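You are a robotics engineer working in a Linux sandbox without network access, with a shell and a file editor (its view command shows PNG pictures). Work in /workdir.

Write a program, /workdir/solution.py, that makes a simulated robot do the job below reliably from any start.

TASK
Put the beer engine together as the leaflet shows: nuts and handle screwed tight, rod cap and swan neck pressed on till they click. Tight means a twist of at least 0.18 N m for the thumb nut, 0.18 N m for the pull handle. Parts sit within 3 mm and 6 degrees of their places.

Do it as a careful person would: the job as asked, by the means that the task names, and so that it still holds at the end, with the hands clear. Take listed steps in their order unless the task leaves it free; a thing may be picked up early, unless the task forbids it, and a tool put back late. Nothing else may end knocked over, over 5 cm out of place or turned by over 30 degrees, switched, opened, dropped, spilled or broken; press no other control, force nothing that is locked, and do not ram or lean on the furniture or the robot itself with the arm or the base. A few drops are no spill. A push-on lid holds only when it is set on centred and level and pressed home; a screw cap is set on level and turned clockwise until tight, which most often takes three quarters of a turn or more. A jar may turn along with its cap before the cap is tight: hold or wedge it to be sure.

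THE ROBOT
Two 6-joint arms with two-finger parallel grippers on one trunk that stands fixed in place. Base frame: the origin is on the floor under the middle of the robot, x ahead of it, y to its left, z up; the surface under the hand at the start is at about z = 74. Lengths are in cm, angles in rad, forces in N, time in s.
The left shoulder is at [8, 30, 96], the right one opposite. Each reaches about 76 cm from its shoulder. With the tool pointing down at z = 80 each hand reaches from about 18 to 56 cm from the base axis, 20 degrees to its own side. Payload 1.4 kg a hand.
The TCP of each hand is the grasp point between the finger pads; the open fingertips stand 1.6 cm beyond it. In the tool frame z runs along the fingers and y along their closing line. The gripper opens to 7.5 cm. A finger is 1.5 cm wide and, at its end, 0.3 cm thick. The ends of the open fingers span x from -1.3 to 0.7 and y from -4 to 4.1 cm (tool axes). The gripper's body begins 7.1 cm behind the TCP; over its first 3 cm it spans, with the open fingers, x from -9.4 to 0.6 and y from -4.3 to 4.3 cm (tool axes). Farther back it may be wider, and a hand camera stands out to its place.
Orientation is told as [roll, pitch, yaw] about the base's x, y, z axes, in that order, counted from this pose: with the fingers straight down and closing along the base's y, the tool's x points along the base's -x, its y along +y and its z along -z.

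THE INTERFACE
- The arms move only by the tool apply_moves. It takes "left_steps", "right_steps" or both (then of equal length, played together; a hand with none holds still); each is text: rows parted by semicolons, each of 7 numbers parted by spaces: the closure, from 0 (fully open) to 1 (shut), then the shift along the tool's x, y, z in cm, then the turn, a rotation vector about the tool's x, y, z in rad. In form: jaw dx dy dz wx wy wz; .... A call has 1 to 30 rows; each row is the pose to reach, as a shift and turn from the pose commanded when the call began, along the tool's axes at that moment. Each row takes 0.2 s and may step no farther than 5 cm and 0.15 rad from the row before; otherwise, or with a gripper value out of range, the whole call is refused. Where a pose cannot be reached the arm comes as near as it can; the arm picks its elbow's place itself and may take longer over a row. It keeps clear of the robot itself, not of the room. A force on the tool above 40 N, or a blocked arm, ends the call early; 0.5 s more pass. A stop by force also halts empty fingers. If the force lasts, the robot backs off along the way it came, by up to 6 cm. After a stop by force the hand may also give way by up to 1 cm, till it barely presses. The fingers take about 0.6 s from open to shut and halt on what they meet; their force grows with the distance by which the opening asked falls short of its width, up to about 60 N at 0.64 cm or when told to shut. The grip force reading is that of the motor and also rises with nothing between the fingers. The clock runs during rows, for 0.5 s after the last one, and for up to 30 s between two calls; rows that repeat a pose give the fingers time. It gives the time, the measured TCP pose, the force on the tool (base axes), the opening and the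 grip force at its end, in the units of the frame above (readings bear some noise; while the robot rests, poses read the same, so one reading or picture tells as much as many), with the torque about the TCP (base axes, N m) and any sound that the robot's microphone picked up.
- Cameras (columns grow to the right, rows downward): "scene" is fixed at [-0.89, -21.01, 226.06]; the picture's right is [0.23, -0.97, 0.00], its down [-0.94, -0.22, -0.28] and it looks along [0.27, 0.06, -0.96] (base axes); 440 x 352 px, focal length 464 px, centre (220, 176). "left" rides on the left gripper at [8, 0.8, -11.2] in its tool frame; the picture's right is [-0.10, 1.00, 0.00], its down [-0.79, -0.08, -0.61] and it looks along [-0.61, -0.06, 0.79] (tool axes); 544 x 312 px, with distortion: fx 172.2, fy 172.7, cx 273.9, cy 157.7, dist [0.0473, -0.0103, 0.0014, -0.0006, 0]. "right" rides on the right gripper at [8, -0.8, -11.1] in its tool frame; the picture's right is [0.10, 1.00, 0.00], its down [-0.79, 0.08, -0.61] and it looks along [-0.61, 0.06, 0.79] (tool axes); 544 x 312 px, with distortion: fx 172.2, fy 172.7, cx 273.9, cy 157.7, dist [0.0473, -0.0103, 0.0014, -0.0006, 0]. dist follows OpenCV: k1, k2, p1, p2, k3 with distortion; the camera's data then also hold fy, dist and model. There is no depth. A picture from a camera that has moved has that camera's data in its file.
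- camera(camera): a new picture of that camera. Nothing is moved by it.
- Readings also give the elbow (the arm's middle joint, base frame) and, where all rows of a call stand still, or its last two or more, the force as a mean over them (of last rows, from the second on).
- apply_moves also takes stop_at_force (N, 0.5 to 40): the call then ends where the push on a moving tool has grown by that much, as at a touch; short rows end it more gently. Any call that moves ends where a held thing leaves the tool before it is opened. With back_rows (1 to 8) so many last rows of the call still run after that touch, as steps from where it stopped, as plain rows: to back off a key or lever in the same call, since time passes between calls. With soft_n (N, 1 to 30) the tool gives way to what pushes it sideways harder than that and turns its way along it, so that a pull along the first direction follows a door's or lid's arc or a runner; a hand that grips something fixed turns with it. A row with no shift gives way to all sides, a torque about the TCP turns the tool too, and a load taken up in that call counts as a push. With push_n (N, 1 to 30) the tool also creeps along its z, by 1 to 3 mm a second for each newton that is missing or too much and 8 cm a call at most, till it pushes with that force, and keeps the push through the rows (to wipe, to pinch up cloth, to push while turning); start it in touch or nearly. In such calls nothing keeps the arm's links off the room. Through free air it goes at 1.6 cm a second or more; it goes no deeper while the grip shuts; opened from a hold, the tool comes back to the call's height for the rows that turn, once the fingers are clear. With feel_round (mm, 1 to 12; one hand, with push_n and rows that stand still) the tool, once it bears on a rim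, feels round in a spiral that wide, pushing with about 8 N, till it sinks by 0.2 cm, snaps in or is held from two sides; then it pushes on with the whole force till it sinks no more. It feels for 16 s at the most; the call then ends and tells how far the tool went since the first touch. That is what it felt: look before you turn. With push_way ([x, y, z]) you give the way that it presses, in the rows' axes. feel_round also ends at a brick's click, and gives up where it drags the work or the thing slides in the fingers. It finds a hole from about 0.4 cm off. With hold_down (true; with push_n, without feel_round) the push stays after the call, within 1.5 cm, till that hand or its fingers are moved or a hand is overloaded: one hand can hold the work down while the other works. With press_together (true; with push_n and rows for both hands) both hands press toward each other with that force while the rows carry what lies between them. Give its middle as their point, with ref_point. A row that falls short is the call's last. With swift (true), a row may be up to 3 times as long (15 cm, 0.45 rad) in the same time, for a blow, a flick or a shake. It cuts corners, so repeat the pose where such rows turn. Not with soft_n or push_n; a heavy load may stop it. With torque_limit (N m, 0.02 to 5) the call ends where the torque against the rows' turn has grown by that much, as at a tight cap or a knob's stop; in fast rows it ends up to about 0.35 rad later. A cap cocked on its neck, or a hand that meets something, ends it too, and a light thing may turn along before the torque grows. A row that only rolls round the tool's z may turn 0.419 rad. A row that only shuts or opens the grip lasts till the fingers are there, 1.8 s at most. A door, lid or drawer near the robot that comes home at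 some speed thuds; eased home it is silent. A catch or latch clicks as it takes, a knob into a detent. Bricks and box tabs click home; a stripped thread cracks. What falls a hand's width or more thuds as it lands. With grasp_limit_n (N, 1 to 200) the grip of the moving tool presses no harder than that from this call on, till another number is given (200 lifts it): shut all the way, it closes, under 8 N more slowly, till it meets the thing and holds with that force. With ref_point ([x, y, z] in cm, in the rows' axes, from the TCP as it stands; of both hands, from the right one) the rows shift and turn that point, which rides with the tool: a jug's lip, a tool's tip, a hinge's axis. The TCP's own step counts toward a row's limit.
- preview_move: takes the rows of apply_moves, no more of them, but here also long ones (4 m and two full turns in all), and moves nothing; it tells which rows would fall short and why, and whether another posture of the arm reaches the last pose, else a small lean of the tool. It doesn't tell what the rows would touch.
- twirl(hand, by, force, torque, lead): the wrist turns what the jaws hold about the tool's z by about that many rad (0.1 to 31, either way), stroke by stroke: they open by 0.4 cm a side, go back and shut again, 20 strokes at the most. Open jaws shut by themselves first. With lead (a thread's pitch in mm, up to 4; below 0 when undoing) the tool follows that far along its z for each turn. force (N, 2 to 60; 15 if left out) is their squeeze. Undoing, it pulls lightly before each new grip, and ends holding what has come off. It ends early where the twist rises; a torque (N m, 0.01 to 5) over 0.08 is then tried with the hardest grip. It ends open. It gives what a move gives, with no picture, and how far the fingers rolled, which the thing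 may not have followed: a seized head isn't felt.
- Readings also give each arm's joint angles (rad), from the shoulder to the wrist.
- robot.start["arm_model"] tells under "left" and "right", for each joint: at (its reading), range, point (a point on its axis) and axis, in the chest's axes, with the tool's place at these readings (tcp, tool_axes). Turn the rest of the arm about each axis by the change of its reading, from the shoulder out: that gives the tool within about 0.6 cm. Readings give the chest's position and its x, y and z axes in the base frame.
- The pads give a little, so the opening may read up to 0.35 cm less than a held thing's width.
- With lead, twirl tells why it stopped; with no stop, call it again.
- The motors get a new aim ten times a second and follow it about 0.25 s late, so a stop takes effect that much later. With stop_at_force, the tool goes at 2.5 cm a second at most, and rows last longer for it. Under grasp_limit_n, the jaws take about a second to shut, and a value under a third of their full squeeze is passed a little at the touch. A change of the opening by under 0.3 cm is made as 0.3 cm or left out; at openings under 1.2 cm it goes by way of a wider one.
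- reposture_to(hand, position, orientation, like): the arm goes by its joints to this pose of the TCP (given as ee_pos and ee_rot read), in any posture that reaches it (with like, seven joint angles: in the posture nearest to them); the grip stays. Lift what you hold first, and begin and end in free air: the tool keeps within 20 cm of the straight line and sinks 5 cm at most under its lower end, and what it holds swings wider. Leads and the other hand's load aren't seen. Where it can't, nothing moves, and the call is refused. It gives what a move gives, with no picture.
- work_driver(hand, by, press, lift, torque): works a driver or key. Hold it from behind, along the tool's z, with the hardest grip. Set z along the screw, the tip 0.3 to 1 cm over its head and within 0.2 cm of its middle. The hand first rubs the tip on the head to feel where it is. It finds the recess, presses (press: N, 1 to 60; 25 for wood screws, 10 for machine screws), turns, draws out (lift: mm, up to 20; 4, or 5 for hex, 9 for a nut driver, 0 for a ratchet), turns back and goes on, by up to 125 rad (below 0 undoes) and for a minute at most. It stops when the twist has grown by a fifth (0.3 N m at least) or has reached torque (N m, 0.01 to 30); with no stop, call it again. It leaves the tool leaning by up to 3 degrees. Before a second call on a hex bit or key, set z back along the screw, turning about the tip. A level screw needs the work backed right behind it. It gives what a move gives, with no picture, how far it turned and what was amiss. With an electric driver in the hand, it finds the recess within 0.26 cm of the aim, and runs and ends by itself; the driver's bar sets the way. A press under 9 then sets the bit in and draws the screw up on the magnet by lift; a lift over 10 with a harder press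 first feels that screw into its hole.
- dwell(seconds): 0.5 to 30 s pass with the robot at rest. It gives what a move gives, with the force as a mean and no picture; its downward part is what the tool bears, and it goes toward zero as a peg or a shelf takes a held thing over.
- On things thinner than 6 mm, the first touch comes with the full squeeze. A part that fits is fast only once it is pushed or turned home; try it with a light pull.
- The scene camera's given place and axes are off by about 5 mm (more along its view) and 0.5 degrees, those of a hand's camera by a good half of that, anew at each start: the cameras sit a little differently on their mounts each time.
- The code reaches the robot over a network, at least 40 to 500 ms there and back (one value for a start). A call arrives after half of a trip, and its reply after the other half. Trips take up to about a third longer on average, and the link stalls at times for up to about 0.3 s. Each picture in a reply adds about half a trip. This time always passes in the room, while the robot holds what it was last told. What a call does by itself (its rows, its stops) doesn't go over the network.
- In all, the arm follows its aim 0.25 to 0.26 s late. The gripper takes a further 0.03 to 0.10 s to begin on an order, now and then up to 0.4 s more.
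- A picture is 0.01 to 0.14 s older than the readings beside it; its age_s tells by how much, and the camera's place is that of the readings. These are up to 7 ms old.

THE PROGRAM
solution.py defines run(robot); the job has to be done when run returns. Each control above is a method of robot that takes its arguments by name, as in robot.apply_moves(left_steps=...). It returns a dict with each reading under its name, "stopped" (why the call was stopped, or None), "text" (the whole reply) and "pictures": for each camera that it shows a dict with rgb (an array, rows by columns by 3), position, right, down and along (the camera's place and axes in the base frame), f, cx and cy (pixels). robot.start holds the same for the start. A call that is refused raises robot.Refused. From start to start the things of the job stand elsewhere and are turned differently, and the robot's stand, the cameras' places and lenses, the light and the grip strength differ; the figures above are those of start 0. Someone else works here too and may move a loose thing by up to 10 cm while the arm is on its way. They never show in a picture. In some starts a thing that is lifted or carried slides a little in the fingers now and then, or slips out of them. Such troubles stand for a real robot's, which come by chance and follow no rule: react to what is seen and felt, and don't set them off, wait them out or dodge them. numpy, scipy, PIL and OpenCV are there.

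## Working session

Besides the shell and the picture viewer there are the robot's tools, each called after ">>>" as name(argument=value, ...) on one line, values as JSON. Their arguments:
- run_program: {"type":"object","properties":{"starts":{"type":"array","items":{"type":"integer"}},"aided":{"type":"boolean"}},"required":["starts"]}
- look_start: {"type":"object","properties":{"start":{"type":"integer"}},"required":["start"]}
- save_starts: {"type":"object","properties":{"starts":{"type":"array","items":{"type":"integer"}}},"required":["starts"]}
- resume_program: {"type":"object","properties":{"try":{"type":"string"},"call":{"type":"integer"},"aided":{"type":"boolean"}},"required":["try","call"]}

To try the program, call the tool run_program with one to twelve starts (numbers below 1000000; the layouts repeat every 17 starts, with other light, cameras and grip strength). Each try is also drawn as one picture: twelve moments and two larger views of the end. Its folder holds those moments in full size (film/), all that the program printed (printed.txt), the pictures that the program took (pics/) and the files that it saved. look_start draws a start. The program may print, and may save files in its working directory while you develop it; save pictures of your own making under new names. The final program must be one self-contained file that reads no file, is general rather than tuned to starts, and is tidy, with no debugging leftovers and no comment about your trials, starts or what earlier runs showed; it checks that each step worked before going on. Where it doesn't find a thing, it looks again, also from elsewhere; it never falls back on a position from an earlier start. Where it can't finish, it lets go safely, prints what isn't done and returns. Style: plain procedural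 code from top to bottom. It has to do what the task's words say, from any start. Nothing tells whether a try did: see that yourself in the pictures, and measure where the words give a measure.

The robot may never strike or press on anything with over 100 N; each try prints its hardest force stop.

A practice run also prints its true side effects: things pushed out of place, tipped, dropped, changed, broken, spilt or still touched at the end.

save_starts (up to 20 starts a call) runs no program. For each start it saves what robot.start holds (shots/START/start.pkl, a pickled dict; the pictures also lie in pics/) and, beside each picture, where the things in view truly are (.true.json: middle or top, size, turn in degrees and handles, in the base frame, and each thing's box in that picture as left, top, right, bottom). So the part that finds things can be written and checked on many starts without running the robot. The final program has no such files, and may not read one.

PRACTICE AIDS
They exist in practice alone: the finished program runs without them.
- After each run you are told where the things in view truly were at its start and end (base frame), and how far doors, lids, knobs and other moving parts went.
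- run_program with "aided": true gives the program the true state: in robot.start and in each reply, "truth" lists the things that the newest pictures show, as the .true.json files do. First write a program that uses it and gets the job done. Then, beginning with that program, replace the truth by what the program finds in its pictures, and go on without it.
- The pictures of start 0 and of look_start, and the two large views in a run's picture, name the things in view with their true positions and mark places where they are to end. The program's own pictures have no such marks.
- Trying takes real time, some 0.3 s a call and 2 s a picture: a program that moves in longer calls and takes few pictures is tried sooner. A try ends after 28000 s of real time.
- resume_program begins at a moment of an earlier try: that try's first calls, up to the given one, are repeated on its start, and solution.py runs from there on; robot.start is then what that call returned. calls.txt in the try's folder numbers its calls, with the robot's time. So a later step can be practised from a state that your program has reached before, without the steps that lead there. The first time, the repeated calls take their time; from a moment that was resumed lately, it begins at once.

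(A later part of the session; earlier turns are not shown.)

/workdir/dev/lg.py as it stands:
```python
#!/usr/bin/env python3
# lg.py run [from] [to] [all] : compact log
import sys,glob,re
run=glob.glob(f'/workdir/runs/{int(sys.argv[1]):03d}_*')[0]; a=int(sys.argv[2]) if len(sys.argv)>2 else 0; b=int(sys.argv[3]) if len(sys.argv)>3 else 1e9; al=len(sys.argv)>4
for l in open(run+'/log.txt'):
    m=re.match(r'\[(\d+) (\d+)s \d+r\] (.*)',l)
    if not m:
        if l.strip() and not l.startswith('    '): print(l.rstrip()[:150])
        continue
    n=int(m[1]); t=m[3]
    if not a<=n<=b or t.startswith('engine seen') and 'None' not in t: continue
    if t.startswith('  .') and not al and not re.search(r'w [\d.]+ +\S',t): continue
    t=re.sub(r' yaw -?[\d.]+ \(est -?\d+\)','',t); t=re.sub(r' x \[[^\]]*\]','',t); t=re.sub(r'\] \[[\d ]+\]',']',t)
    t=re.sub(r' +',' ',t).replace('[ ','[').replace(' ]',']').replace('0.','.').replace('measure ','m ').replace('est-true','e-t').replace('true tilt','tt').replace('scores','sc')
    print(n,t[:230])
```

>>> resume_program(try="016_start7", call=80, aided=true)

```text
start 7: the program ran to its end; ended at 223 s after 101 calls; force stops 0; side effects: be valve is still touched; picture: runs/017_start7/film.png
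truly, at the start (base frame, cm): inlet poppet middle [37.8, 40.2, 75.3], turned -104.0 degrees; sealing ring middle [48.2, -24.5, 77.0], turned -95.0 degrees; pump cylinder middle [35.3, 23.3, 77.7], turned 136.0 degrees; piston middle [45.3, 15.7, 80.0], turned -88.0 degrees; cylinder head middle [32.5, -9.8, 75.3], turned 156.0 degrees; gland bush middle [44.4, 48.8, 75.1], turned 139.0 degrees; rocker arm middle [65.4, -22.9, 76.6], turned -81.0 degrees; pivot pin middle [46.3, -32.3, 76.8], turned -95.0 degrees; drip catcher middle [29.1, 9.4, 75.0], turned -64.0 degrees; pump clip middle [34.9, -53.5, 78.2], turned 164.0 degrees; thumb nut middle [46.4, 3.2, 74.8], turned -93.0 degrees; thumb nut middle [28.3, -24.7, 74.8], turned -75.0 degrees; rod cap middle [42.2, -1.5, 74.9], turned -59.0 degrees; swan neck middle [55.0, 29.9, 82.6], turned -92.0 degrees; pull handle middle [49.0, -38.6, 85.5], turned -95.0 degrees; peg board middle [47.6, -30.9, 75.7], turned -95.0 degrees
truly, at the end (base frame, cm): inlet poppet middle [57.0, -2.5, 78.3], turned -127.0 degrees; sealing ring middle [57.0, -2.5, 76.4], turned -105.0 degrees; piston middle [45.3, 15.7, 80.0], turned -88.0 degrees; cylinder head middle [32.5, -9.8, 75.3], turned 156.0 degrees; gland bush middle [44.4, 48.8, 75.1], turned 139.0 degrees; rocker arm middle [65.4, -22.9, 76.6], turned -81.0 degrees; pivot pin middle [46.3, -32.3, 76.8], turned -95.0 degrees; drip catcher middle [29.1, 9.4, 75.0], turned -64.0 degrees; pump clip middle [34.9, -53.5, 78.2], turned 164.0 degrees; thumb nut middle [46.4, 3.2, 74.8], turned -93.0 degrees; thumb nut middle [28.3, -24.7, 74.8], turned -75.0 degrees; rod cap middle [42.2, -1.5, 74.9], turned -59.0 degrees; swan neck middle [55.0, 29.9, 82.6], turned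 -92.0 degrees; pull handle middle [49.0, -38.6, 85.5], turned -95.0 degrees; peg board middle [47.6, -30.9, 75.7], turned -95.0 degrees; parts block middle [51.1, 33.1, 75.0], turned -92.0 degrees
most recent call last):
  File "solution.py", line 1587, in run
    dev_step(k, d); d = None
    ~~~~~~~~^^^^^^
  File "<string>", line 67, in dev_step
  File "solution.py", line 1418, in insert
    raise Trouble(f"the {part.name} does not go in")
<run_path>.Trouble: the inlet poppet does not go in
```

```bash
cd /workdir && python3 dev/lg.py 17 | head -70
```

```text
83 m inlet poppet [-.09 -.01 3.68] z[-. .1] yaw25.1 sc [.54 .39 .52 .38] e-t [.14 .8 -.01] tt 1 z [77.6, 8.4] 
86 m inlet poppet [-.05 .02 3.22] z[.2 -.1] yaw25.1 sc [.54 .41 .53 .35] e-t [.17 .85 .03] tt 1 z [77.2, 79.9] 
90 m inlet poppet [-.04 .06 2.89] z[1.3 .9] yaw25.2 sc [.53 .42 .52 .35] e-t [.12 .82 -.] tt 1 z [76.8, 79.6] 
93 m inlet poppet [-.05 .05 3.1] z[1. .3] yaw25.4 sc [.56 .37 .52 .23] e-t [.2 .83 .01] tt 0 z [77.1, 79.8] 
97 m inlet poppet [-.04 .04 3.35] z[-.2 .6] yaw25.2 sc [.56 .41 .51 .3] e-t [.2 .75 -.04] tt 1 z [77.3, 8.0] 
101 m inlet poppet [-.03 .06 3.59] z[-.2 .2] yaw25.2 sc [.55 .4 .52 .39] e-t [.11 .74 -.] tt 1 z [77.5, 8.3] 
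105 m inlet poppet [-. .07 3.29] z[-.9 -.1] yaw25.2 sc [.57 .4 .51 .3] e-t [.11 .83 -.] tt 1 z [77.2, 8.0] 
108 m inlet poppet [-.06 -.02 3.55] z[-.3 -.5] yaw24.8 sc [.53 .45 .52 .28] e-t [.12 .77 -.14] tt 1 z [77.6, 8.4] 
112 m inlet poppet [-.04 .02 2.98] z[-.4 -.4] yaw24.9 sc [.57 .44 .52 .26] e-t [.16 .75 -.11] tt 1 z [77.0, 79.8] 
115 m inlet poppet [-.05 -.05 3.56] z[-.3 -.7] yaw24.9 sc [.54 .46 .52 .32] e-t [.18 .76 -.03] tt 2 z [77.5, 8.3] 
119 m inlet poppet [.05 .08 2.77] z[-1.3 -.6] yaw25.2 sc [.55 .51 .52 .28] e-t [.21 .78 -.02] tt 1 z [76.7, 79.5] 
122 m inlet poppet [-.05 -.02 3.] z[-.4 -.3] yaw25.1 sc [.52 .49 .52 .19] e-t [.12 .77 -.19] tt 1 z [77.1, 79.9] 
126 m inlet poppet [-.03 -.02 2.7] z[-.3 .1] yaw25.0 sc [.56 .52 .53 .28] e-t [.13 .74 .01] tt 1 z [76.7, 79.4] 
129 m inlet poppet [-.04 -.02 3.22] z[.2 .] yaw25.0 sc [.54 .51 .52 .25] e-t [.13 .74 -.07] tt 1 z [77.2, 8.0] 
133 m inlet poppet [.05 .05 2.64] z[-.5 -.5] yaw24.8 sc [.57 .41 .53 .21] e-t [.18 .77 -.05] tt 1 z [76.6, 79.3] 
136 m inlet poppet [-.05 -.03 2.93] z[.1 -.1] yaw24.8 sc [.52 .52 .52 .21] e-t [.12 .75 -.06] tt 1 z [77.0, 79.7] 
139 m inlet poppet [.03 .05 2.65] z[-.2 -.2] yaw24.8 sc [.55 .4 .53 .22] e-t [.2 .78 -.04] tt 1 z [76.6, 79.3] 
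142 m inlet poppet [-.03 -.05 2.96] z[.1 -.] yaw24.8 sc [.54 .52 .52 .23] e-t [.2 .83 -.13] tt 1 z [77.0, 79.8] 
145 m inlet poppet [.05 .03 2.64] z[-.3 -.1] yaw24.9 sc [.55 .42 .53 .22] e-t [.18 .77 -.05] tt 1 z [76.6, 79.3] 
148 m inlet poppet [-.01 -.05 2.94] z[.1 -.2] yaw24.8 sc [.52 .51 .52 .21] e-t [.19 .81 -.05] tt 1 z [77.0, 79.7] 
151 m inlet poppet [-.04 -.02 2.65] z[-.2 -.2] yaw24.7 sc [.57 .4 .53 .22] e-t [.13 .75 -.04] tt 1 z [76.6, 79.4] 
155 m inlet poppet [-.07 -.01 3.11] z[.4 -.2] yaw25.0 sc [.55 .51 .52 .23] e-t [.13 .77 -.08] tt 1 z [77.1, 79.9] 
159 m inlet poppet [.03 .03 2.65] z[-.5 -.2] yaw24.9 sc [.56 .38 .53 .21] e-t [.18 .79 -.04] tt 1 z [76.6, 79.4] 
162 m inlet poppet [-.06 -.03 2.76] z[.4 .2] yaw25.3 sc [.52 .53 .52 .18] e-t [.12 .76 -.13] tt 1 z [76.8, 79.6] 
165 m inlet poppet [.01 .06 2.66] z[-.4 -.4] yaw25.2 sc [.56 .39 .54 .22] e-t [.2 .8 -.03] tt 1 z [76.6, 79.4] 
168 m inlet poppet [-.05 -.05 2.75] z[.7 .4] yaw25.2 sc [.54 .51 .53 .17] e-t [.11 .84 -.14] tt 1 z [76.8, 79.5] 
171 m inlet poppet [.1 .02 2.67] z[-1.5 -.4] yaw25.3 sc [.56 .44 .53 .3] e-t [.16 .84 -.02] tt 1 z [76.6, 79.3] 
174 m inlet poppet [-.01 -.03 3.04] z[-.1 -.2] yaw25.1 sc [.55 .43 .52 .27] e-t [.21 .82 -.05] tt 1 z [77.0, 79.7] 
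178 m inlet poppet [-.01 .04 2.66] z[-.5 -.3] yaw24.7 sc [.55 .48 .53 .23] e-t [.18 .83 -.03] tt 1 z [76.6, 79.4] 
181 m inlet poppet [-.03 -.02 3.01] z[-.1 -.2] yaw24.9 sc [.53 .45 .52 .22] e-t [.12 .84 .02] tt 1 z [76.9, 79.7] 
181 Traceback (most recent call last):
  File "solution.py", line 1587, in run
  File "<string>", line 67, in dev_step
  File "solution.py", line 1418, in insert
<run_path>.Trouble: the inlet poppet does not go in
```

```bash
cd /workdir; wc -l src/*.py dev/*.py; ls runs | tail -5
```

```text
    87 src/00_head.py
   151 src/10_shapes.py
    36 src/20_arm.py
   169 src/30_vision.py
   153 src/40_models.py
    97 src/50_hand.py
   145 src/60_robot.py
   301 src/70_plan.py
    83 src/75_calibrate.py
   122 src/80_handle.py
    75 src/85_seat.py
     8 dev/build.py
    95 dev/cal.py
    45 dev/crude.py
    27 dev/e1.py
    38 dev/explib.py
   156 dev/hooks.py
    16 dev/kin.py
    29 dev/ld.py
    15 dev/lg.py
    11 dev/lib.py
    19 dev/m_exp.py
    10 dev/m_run.py
    25 dev/off.py
    16 dev/pc.py
    13 dev/sn.py
    72 dev/steps.py
    19 dev/v.py
   153 dev/vision_old.py
  2186 total
013_start7
014_start7
015_start7
016_start7
017_start7
```

```bash
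cd /workdir; cat src/00_head.py src/10_shapes.py src/20_arm.py src/30_vision.py
```

```text
"""Assembles the beer engine of the leaflet with two arms and their hand cameras.

Lengths are in cm, poses are 4 x 4 matrices, and "the engine frame" has its origin on the
table under the boss, x toward the post and y away from the name plate.
"""
from types import SimpleNamespace

import cv2
import numpy as np
from scipy.sparse.csgraph import dijkstra
from scipy.spatial.transform import Rotation

TABLE = 74.0
DEG = np.pi / 180
EX, EY, EZ = np.eye(3)


# ---------------------------------------------------------------- poses

def turn(vector):
    """Rotation matrices of one or many rotation vectors."""
    return Rotation.from_rotvec(vector).as_matrix()


def pose(place=(0, 0, 0), axes=np.eye(3)):
    """One or many poses from places and rotation matrices."""
    place, axes = np.asarray(place, float), np.asarray(axes, float)
    out = np.zeros(np.broadcast_shapes(place.shape[:-1], axes.shape[:-2]) + (4, 4))
    out[..., :3, :3], out[..., :3, 3], out[..., 3, 3] = axes, place, 1
    return out


def shift(x=0.0, y=0.0, z=0.0):
    return pose((x, y, z))


def spin(axis, angle):
    """One or many poses that only turn about an axis through the origin."""
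    return pose(axes=turn(np.multiply.outer(angle, axis)))


def inverse(T):
    axes = np.swapaxes(T[..., :3, :3], -1, -2)
    return pose(-(axes @ T[..., :3, 3:])[..., 0], axes)


def carry(T, points):
    """Points (n x 3) taken through one or many poses."""
    return np.asarray(points) @ np.swapaxes(T[..., :3, :3], -1, -2) + T[..., None, :3, 3]


def twist(step):
    """The pose of a shift and a rotation vector, given as six numbers."""
    step = np.asarray(step, float)
    return pose(step[..., :3], turn(step[..., 3:]))


def untwist(T):
    return np.concatenate([T[..., :3, 3], Rotation.from_matrix(T[..., :3, :3]).as_rotvec()], -1)


def between(A, B, share):
    """Poses on the straight way from A to B."""
    return A @ twist(np.multiply.outer(share, untwist(inverse(A) @ B)))


def unit(v):
    return v / (np.linalg.norm(v, axis=-1, keepdims=True) + 1e-12)


def length(v):
    return np.linalg.norm(v, axis=-1)


def upright_to(direction):
    """The shortest rotation that takes z to the direction."""
    axis = np.cross(EZ, unit(direction))
    angle = np.arctan2(length(axis), unit(direction)[2])
    return turn(angle * (unit(axis) if length(axis) > 1e-9 else EX))


def heading(T):
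    return np.arctan2(T[1, 0], T[0, 0])


def wrap(angle):
    return (angle + np.pi) % (2 * np.pi) - np.pi


# ---------------------------------------------------------------- solids

def box(x0, x1, y0, y1, z0, z1, colour, at=np.eye(4)):
    low, high = np.array([x0, y0, z0], float), np.array([x1, y1, z1], float)
    return [SimpleNamespace(round=False, T=at @ pose((low + high) / 2), size=abs(high - low) / 2, bore=0,
                            colour=colour, rims=(1, 1))]


def disc(radius, z0, z1, colour, at=np.eye(4), bore=0, top=None, rims=(1, 1)):
    """A cylinder, tube or cone along the z of the frame; rims tells which ends show an edge."""
    return [SimpleNamespace(round=True, T=at @ shift(z=(z0 + z1) / 2), bore=bore, colour=colour, rims=rims,
                            size=np.array([radius, radius if top is None else top, (z1 - z0) / 2]))]


def lathe(profile, colour):
    """A smooth body of revolution through (radius, z) pairs."""
    return [solid for (r0, z0), (r1, z1) in zip(profile, profile[1:])
            for solid in disc(r0, z0, z1, colour, top=r1, rims=(0, 0))]


def pipe(points, radius, colour):
    points = np.array(points, float)
    return [solid for a, b in zip(points, points[1:])
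            for solid in disc(radius, 0, length(b - a), colour, pose(a, upright_to(b - a)), rims=(0, 0))]


def circle(radius, at, stretch=1.0):
    """The edge of a hole or of an oval, as places and tangents."""
    a = stations(2 * np.pi * radius, 12) * 2 * np.pi
    places = radius * np.stack([np.cos(a), stretch * np.sin(a), 0 * a], 1)
    tangents = unit(np.stack([-np.sin(a), stretch * np.cos(a), 0 * a], 1))
    return np.hstack([carry(at, places), tangents @ at[:3, :3].T])


def line(a, b):
    a, b = np.array(a, float), np.array(b, float)
    places = a + np.outer(stations(length(b - a), 1), b - a)
    return np.hstack([places, np.tile(unit(b - a), (len(places), 1))])


def stations(span, least):
    """Evenly spread shares of a span, a few millimetres apart."""
    n = max(least, int(round(span / (0.2 + span / 70))))
    return (np.arange(n) + 0.5) / n


def solid_edges(s):
    if s.round:
        return [circle(r, s.T @ shift(z=side * s.size[2]))
                for side, outer, shown in zip((-1, 1), s.size, s.rims) if shown for r in (outer, s.bore) if r]
    corners = np.array([(x, y, z) for x in (-1, 1) for y in (-1, 1) for z in (-1, 1)])
    world = carry(s.T, corners * s.size)
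    return [line(world[i], world[j]) for i in range(8) for j in range(i) if i ^ j in (1, 2, 4)]


def solid_flanks(s):
    """Stations along the axis of a round solid: place, axis, radius and taper."""
    share = stations(2 * s.size[2], 1)
    places = carry(s.T, np.outer(2 * share - 1, EZ) * s.size[2])
    radii = s.size[0] + share * (s.size[1] - s.size[0])
    taper = (s.size[1] - s.size[0]) / (2 * s.size[2])
    return np.column_stack([places, np.tile(s.T[:3, 2], (len(share), 1)), radii, 0 * share + taper])


def shape(solids, marks=(), unseen=()):
    """A body made of solids. Marks are further edges; unseen solids fill space but show no edge."""
    edges = [e for s in solids for e in solid_edges(s)] + list(marks)
    flanks = [solid_flanks(s) for s in solids if s.round]
    every = list(solids) + list(unseen)
    return SimpleNamespace(
        edges=np.vstack(edges + [np.zeros((0, 6))]), flanks=np.vstack(flanks + [np.zeros((0, 8))]),
        T=np.array([s.T for s in every]), size=np.array([s.size for s in every]),
        bore=np.array([s.bore for s in every], float), round=np.array([s.round for s in every]),
        colour=np.array([s.colour for s in every]))


def gather(placed):
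    """The solids of several (shape, pose) pairs as one body without edges."""
    body = {k: np.concatenate([getattr(s, k) for s, _ in placed]) for k in ("size", "bore", "round", "colour")}
    return SimpleNamespace(T=np.concatenate([T @ s.T for s, T in placed]), **body)


def subset(body, keep):
    return SimpleNamespace(**{k: getattr(body, k)[keep] for k in ("T", "size", "bore", "round", "colour")})


def distances(body, points):
    """Signed distance of each point (n x 3) from each solid, as solids x n."""
    q = np.abs((points.astype("f4") - body.T[:, None, :3, 3].astype("f4")) @ body.T[:, :3, :3].astype("f4"))
    size, is_round = body.size.astype("f4")[:, None], body.round[:, None]
    radial = np.hypot(q[..., 0], q[..., 1])
    bore = np.where(body.bore > 0, body.bore, -99).astype("f4")[:, None]
    a = np.where(is_round, radial - size[..., :2].max(-1), q[..., 0] - size[..., 0])
    b = np.where(is_round, bore - radial, q[..., 1] - size[..., 1])
    c = q[..., 2] - size[..., 2]
    outside = np.sqrt(np.maximum(a, 0) ** 2 + np.maximum(b, 0) ** 2 + np.maximum(c, 0) ** 2)
    return outside + np.minimum(np.maximum(np.maximum(a, b), c), 0)


def gaps(body, centres, radii, most=2.5):
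    """For each set of balls (sets x balls x 3), the least distance from the solids, up to most."""
    flat = centres.reshape(-1, 3).astype("f4")
    radii = np.broadcast_to(radii, centres.shape[:-1]).ravel().astype("f4")
    least, columns, reach = np.full(len(flat), most, "f4"), flat.T.copy(), radii + np.float32(most)
    half = np.where(body.round[:, None], np.maximum(body.size, body.size[:, [1, 0, 2]]), body.size)
    half, middle = (np.abs(body.T[:, :3, :3]) @ half[..., None])[..., 0].astype("f4"), body.T[:, :3, 3].astype("f4")
    low, high = (columns - reach).min(1, initial=1e3), (columns + reach).max(1, initial=-1e3)
    for i in np.flatnonzero(np.all((middle + half > low) & (middle - half < high), 1)):
        near = np.flatnonzero(np.abs(columns[2] - middle[i, 2]) - reach < half[i, 2])
        for axis in (1, 0):
            near = near[np.abs(columns[axis, near] - middle[i, axis]) - reach[near] < half[i, axis]]
        if len(near):
            least[near] = np.minimum(least[near], distances(subset(body, [i]), flat[near])[0] - radii[near])
    return least.reshape(centres.shape[:-1]).min(-1)


def first_hits(body, eye, targets, swell=0.0):
    """For each solid, the share of the way from the eye at which each sight line enters it."""
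    axes = body.T[:, :3, :3]
    o = ((eye - body.T[:, None, :3, 3]) @ axes).astype("f4")
    d = ((targets - eye) @ axes).astype("f4") + np.float32(1e-7)
    size, is_round = np.maximum(body.size + swell, 1e-3).astype("f4")[:, None], body.round[:, None]
    middle, half = -o / d, size / np.abs(d)
    near, far = middle - half, middle + half
    a = d[..., 0] ** 2 + d[..., 1] ** 2
    closest = -(o[..., 0] * d[..., 0] + o[..., 1] * d[..., 1]) / a
    miss = (o[..., 0] * d[..., 1] - o[..., 1] * d[..., 0]) ** 2 / a
    outer = np.sqrt(np.maximum(size[..., :2].min(-1) ** 2 - miss, 0) / a)
    inner = np.sqrt(np.maximum(np.maximum(body.bore - swell, 0)[:, None] ** 2 * (body.bore > 0)[:, None] - miss, 0) / a)
    enter = np.maximum(np.where(is_round, closest - outer, np.maximum(near[..., 0], near[..., 1])), near[..., 2])
    leave = np.minimum(np.where(is_round, closest + outer, np.minimum(far[..., 0], far[..., 1])), far[..., 2])
    enter = np.where(np.abs(enter - closest) < inner, closest + inner, enter)
    return np.where((enter < leave) & (enter > 0), enter, np.inf)


def outline(body, eye):
    """Edge and silhouette points of a shape with their tangents, for an eye in the shape's frame."""
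    centre, axis, radius, taper = np.split(body.flanks, [3, 6, 7], 1)
    view = eye - centre
    along = np.sum(view * axis, 1, keepdims=True)
    across = view - along * axis
    cos = np.clip((radius + taper * along) / (length(across)[:, None] + 1e-9), -1, 1)
    rows = [body.edges]
    for side in (-1, 1):
        out = cos * unit(across) + side * np.sqrt(1 - cos ** 2) * np.cross(axis, unit(across))
        rows.append(np.hstack([centre + radius * out, unit(axis + taper * out)]))
    real = np.concatenate([np.ones(len(body.edges), bool), np.tile(np.abs(cos[:, 0]) < 0.97, 2)])
    rows = np.vstack(rows)
    return rows[:, :3], rows[:, 3:], real


# ---------------------------------------------------------------- the arms' kinematics

SIDE = {"left": 1, "right": -1}
UPPER, FORE, WRIST, HAND, CRANK, ELBOW = 26.4, 25.226, 7.4, 16.62, 4.4, 0.24
DOWN = np.diag([-1.0, 1, -1])
JOINT_AXES = (EZ, EY, EY, EY, -EX, EZ)


def joints(hand, T):
    """Joint angles for one or many tool poses, all counted as on the right arm; NaN out of reach."""
    x, y, z = T[..., :3, 0], T[..., :3, 1], T[..., :3, 2]
    wrist = T[..., :3, 3] - CRANK * x - HAND * z - (6, 30 * SIDE[hand], 96)
    swing = np.arctan2(wrist[..., 1], wrist[..., 0])
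    outward = np.stack([np.cos(swing), np.sin(swing), 0 * swing], -1)
    dip = np.arctan2(np.sum(z * outward, -1), z[..., 2]) % (2 * np.pi)
    lean = np.arcsin(np.clip(np.sum(z * np.cross(EZ, outward), -1), -1, 1))
    far, high = length(wrist[..., :2]) - 2 - WRIST * np.sin(dip), wrist[..., 2] - WRIST * np.cos(dip)
    cos = (far ** 2 + high ** 2 - UPPER ** 2 - FORE ** 2) / (2 * UPPER * FORE)
    bend = np.arccos(np.where(np.abs(cos) <= 1, cos, np.nan))
    lift = np.arctan2(far, high) - np.arctan2(FORE * np.sin(bend), UPPER + FORE * cos)
    below = outward * np.cos(dip)[..., None] - np.multiply.outer(np.sin(dip), EZ)
    roll = np.arctan2(-np.sum(y * below, -1), np.sum(x * below, -1))
    return np.stack([swing, lift, bend + ELBOW, dip - lift - bend - ELBOW, lean, roll], -1)


def links(hand, q):
    """The frames after each joint, and last the tool's, for one or many sets of joint angles."""
    forearm = FORE * np.array([-np.sin(ELBOW), 0, np.cos(ELBOW)])
    offsets = [(6, 30 * SIDE[hand], 96), (2, 0, 0), (0, 0, UPPER), forearm, (0, 0, WRIST), (0, 0, 0)]
    frames, T = [], np.eye(4)
    for offset, axis, angle in zip(offsets, JOINT_AXES, np.moveaxis(q, -1, 0)):
        T = T @ pose(offset) @ spin(axis, angle)
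        frames.append(T)
    return frames + [T @ shift(CRANK, 0, HAND)]


# ---------------------------------------------------------------- pictures

def prepare(picture):
    """A picture with its lens, its told pose and its colour gradients."""
    rgb = cv2.GaussianBlur(picture["rgb"].astype("f4"), (0, 0), 0.7)
    tone = 16 * np.sqrt(rgb + 8)
    gx = cv2.Scharr(tone, -1, 1, 0, scale=1 / 32)
    gy = cv2.Scharr(tone, -1, 0, 1, scale=1 / 32)
    xx, xy, yy = (gx * gx).sum(2), (gx * gy).sum(2), (gy * gy).sum(2)
    grain = float(np.percentile(xx + yy, 35))
    slant = np.dstack([xx - yy, 2 * xy]) / (xx + yy + 8 * grain + 3)[..., None]
    axes = Rotation.from_matrix(np.stack([picture[k] for k in ("right", "down", "along")], 1)).as_matrix()
    return SimpleNamespace(
        rgb=rgb, gx=gx, gy=gy, grain=grain, slant=slant, size=np.array(rgb.shape[1::-1]),
        T=pose(picture["position"], axes), focal=np.array([picture["f"], picture.get("fy", picture["f"])]),
        centre=np.array([picture["cx"], picture["cy"]]) - 0.5, dist=np.array(picture.get("dist", np.zeros(5))))


def lens(view, local):
    """Pixels of points given in the camera's frame; points out of sight land far outside."""
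    z = np.maximum(local[..., 2], 1e-3)
    x, y = local[..., 0] / z, local[..., 1] / z
    r = x * x + y * y
    k1, k2, p1, p2, k3 = view.dist
    gain = 1 + r * (k1 + r * (k2 + r * k3))
    bent = np.stack([x * gain + 2 * p1 * x * y + p2 * (r + 2 * x * x),
                     y * gain + p1 * (r + 2 * y * y) + 2 * p2 * x * y], -1)
    return np.where((r < 3.6)[..., None], bent * view.focal + view.centre, -999)


def project(view, points):
    return lens(view, (points - view.T[:3, 3]) @ view.T[:3, :3])


def inside(view, pixels, border=2):
    return np.all((pixels >= border) & (pixels <= view.size - 1 - border), -1)


def sample(image, pixels):
    """Image values at pixels given as rows x columns x 2."""
    return cv2.remap(image, pixels.astype("f4"), None, cv2.INTER_LINEAR)


def seen_edges(view, body, T, cover=None):
    """The edge points of a shape that this view shows: index, place, pixel and normal in the picture."""
    eye = view.T[:3, 3]
    points, tangents, real = outline(body, carry(inverse(T), [eye])[0])
    points, tangents = carry(T, points), tangents @ T[:3, :3].T
    pixels = project(view, points)
    run = project(view, points + 0.02 * tangents) - pixels
    depth = length(points - eye)
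    keep = np.flatnonzero(real & inside(view, pixels, 3) & (length(run) * depth > 0.006 * view.focal[0]))
    if len(keep):
        hits = first_hits(gather([(body, T)]), eye, points[keep], -0.02).min(0)
        if cover is not None:
            hits = np.minimum(hits, first_hits(cover, eye, points[keep], 0.1).min(0) + 0.25 / depth[keep])
        keep = keep[hits > 1 - 0.03 / depth[keep]]
    return keep, points[keep], pixels[keep], unit(run[keep]) @ np.array([[0, 1], [-1, 0]])


def find_edges(view, pixels, normals, reach):
    """Looks along each normal for the picture's edge; gives its offset in pixels and a weight."""
    offsets = np.arange(-np.ceil(2 * reach) - 1, np.ceil(2 * reach) + 2) / 2
    tangents = normals @ np.array([[0, 1], [-1, 0]])
    spots = pixels[:, None] + offsets[:, None] * normals[:, None]
    gx, gy = (sum(sample(g, spots + s * tangents[:, None]) for s in (-1, 0, 1)) / 3 for g in (view.gx, view.gy))
    across = np.sum((gx * normals[:, :1, None] + gy * normals[:, 1:, None]) ** 2, 2)
    along = np.sum((gx * tangents[:, :1, None] + gy * tangents[:, 1:, None]) ** 2, 2)
    power = np.sqrt(across)
    left, middle, right = power[:, :-2], power[:, 1:-1], power[:, 2:]
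    clear = (np.maximum(across - 3 * along, 0) / (across + 5 * view.grain + 3))[:, 1:-1]
    merit = clear * ((middle >= left) & (middle > right)) * middle ** 0.3 * np.exp(-(offsets[1:-1] / reach) ** 2)
    pick = np.arange(len(pixels)), merit.argmax(1)
    curve = np.minimum(left - 2 * middle + right, -1e-6)[pick]
    found = offsets[1:-1][pick[1]] + np.clip(0.25 * (left - right)[pick] / curve, -0.25, 0.25)
    return found, clear[pick] * (merit[pick] > 0)


def pixel_slopes(view, points, pixels, frame):
    """How the pixels move with a shift and turn of the points in the frame's axes (n x 2 x 6)."""
    axes = frame[:3, :3].T
    moves = np.concatenate([np.broadcast_to(axes[:, None], (3,) + points.shape),
                            np.cross(axes[:, None], points - frame[:3, 3])])
    return np.moveaxis(project(view, points + 1e-4 * moves) - pixels, 0, -1) / 1e-4


def agreement(view, pixels, normals, blur=0.0):
    """How well the picture's edges run across the normals at these pixels, from -1 to 1 each."""
    field = cv2.GaussianBlur(view.slant, (0, 0), blur) if blur else view.slant
    doubled = np.stack([normals[..., 0] ** 2 - normals[..., 1] ** 2, 2 * normals[..., 0] * normals[..., 1]], -1)
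    return np.sum(sample(field, pixels) * doubled, -1)


def moved(T, frame, step):
    """A pose after a shift and turn that are given in the frame."""
    return frame @ twist(step) @ inverse(frame) @ T


def refine(pairs, frame, start, reaches):
    """Moves shapes onto the edges of pictures by robust least squares.

    Each pair is a view, the solids that may hide things in it, a shape, its pose and its play. The
    unknowns x have a standard normal prior, and move the shape against that view by play @ x in the frame.
    """
    x = np.array(start, float)
    for reach in reaches:
        rows = [np.zeros((0, len(x) + 3))]
        for number, (view, cover, body, T, play) in enumerate(pairs):
            _, points, pixels, normals = seen_edges(view, body, moved(T, frame, play @ x), cover)
            if len(points):
                slope = pixel_slopes(view, points, pixels, frame @ pose((play @ x)[:3]))
                rows.append(np.column_stack([np.einsum("ni,nij->nj", normals, slope) @ play,
                                             *find_edges(view, pixels, normals, reach), [number] * len(points)]))
        rows = np.vstack(rows)
        A, (offsets, clear, owner), step = rows[:, :-3], rows[:, -3:].T, 0 * x
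        for scale in (0.7 * reach, 0.45 * reach, 0.3 * reach):
            weights = 0.6 * clear / (1 + ((offsets - A @ step) / scale) ** 2) ** 2 / max(1, reach / 2) ** 2
            known = A.T @ (A * weights[:, None]) + np.eye(len(x))
            step = np.linalg.solve(known, A.T @ (weights * offsets) - x)
        x += step
    support = np.bincount(owner.astype(int), clear * np.exp(-((offsets - A @ step) / 0.9) ** 2), len(pairs))
    counts = np.bincount(owner.astype(int), minlength=len(pairs))
    return SimpleNamespace(x=x, doubt=np.linalg.inv(known), counts=counts, scores=support / (counts + 8),
                           count=counts.sum(), score=support.sum() / (counts.sum() + 8))


def ray_play(view, body, T, frame):
    """A shift along the sight line that stands for the doubt about how large a shape looks."""
    way = carry(T, [body.edges[:, :3].mean(0)])[0] - view.T[:3, 3]
    return np.r_[0.07 * way @ frame[:3, :3] / np.ptp(body.edges[:, :3], axis=0).max(), 0, 0, 0]


def fit(sights, body, T, frame, play, tries=3, loose=False):
    """Searches the prior's range for the pose that suits the (view, cover) pairs best and refines it.

    A loose fit does not trust the shape's apparent size. The result holds the play that is left.
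    """
    play = np.diag(play)[:, np.array(play) > 0] if np.ndim(play) == 1 else play
    n, seen = play.shape[1], []
    for view, cover in sights:
        _, points, pixels, normals = seen_edges(view, body, T, cover)
        thin = slice(None, None, len(points) // 250 + 1)
        if len(points):
            seen.append((view, points[thin], normals[thin],
                         pixel_slopes(view, points[thin], pixels[thin], frame) @ play))
    starts = [np.zeros(n)]
    sway = max([np.median(length(np.einsum("ni,nij->nj", normals, slope))) for _, _, normals, slope in seen] + [0])
    if sway > 0.8 and tries > 1:
        chance = np.random.default_rng(0)
        crowd = chance.normal(0, 1.2, (900, n))
        for blur, scatter in ((min(sway / 4, 3), 0.4), (min(sway / 8, 2), 0.2), (0.7, 0)):
            moves = moved(np.eye(4), frame, crowd @ play.T)
            merit = np.hstack([agreement(view, project(view, carry(moves, points)), normals, blur)
                               for view, points, normals, _ in seen]).mean(1)
            best = crowd[np.argsort(-merit * np.exp(-0.01 * np.sum(crowd ** 2, 1)))[:60]]
            crowd = np.vstack([best, np.repeat(best, 12, 0) + chance.normal(0, scatter, (720, n))])
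        for x in best:
            apart = [np.sqrt(np.mean((seen[0][3] @ (x - other)) ** 2)) for other in starts[1:]]
            if len(starts) < tries and min(apart + [9]) > 1.5:
                starts.append(x)
    pairs = [(view, cover, body, T, np.hstack([play, np.outer(ray_play(view, body, T, frame), loose * own)]))
             for (view, cover), own in zip(sights, np.eye(len(sights)))]
    found = max((refine(pairs, frame, np.r_[x, np.zeros(len(sights))], (4, 2.5, 1.6)) for x in starts),
                key=lambda f: f.score * np.exp(-0.01 * f.x @ f.x))
    found = refine(pairs, frame, found.x, (1.6, 1.4))
    found.T, found.play = moved(T, frame, play @ found.x[:n]), play @ np.linalg.cholesky(found.doubt[:n, :n])
    return found
```

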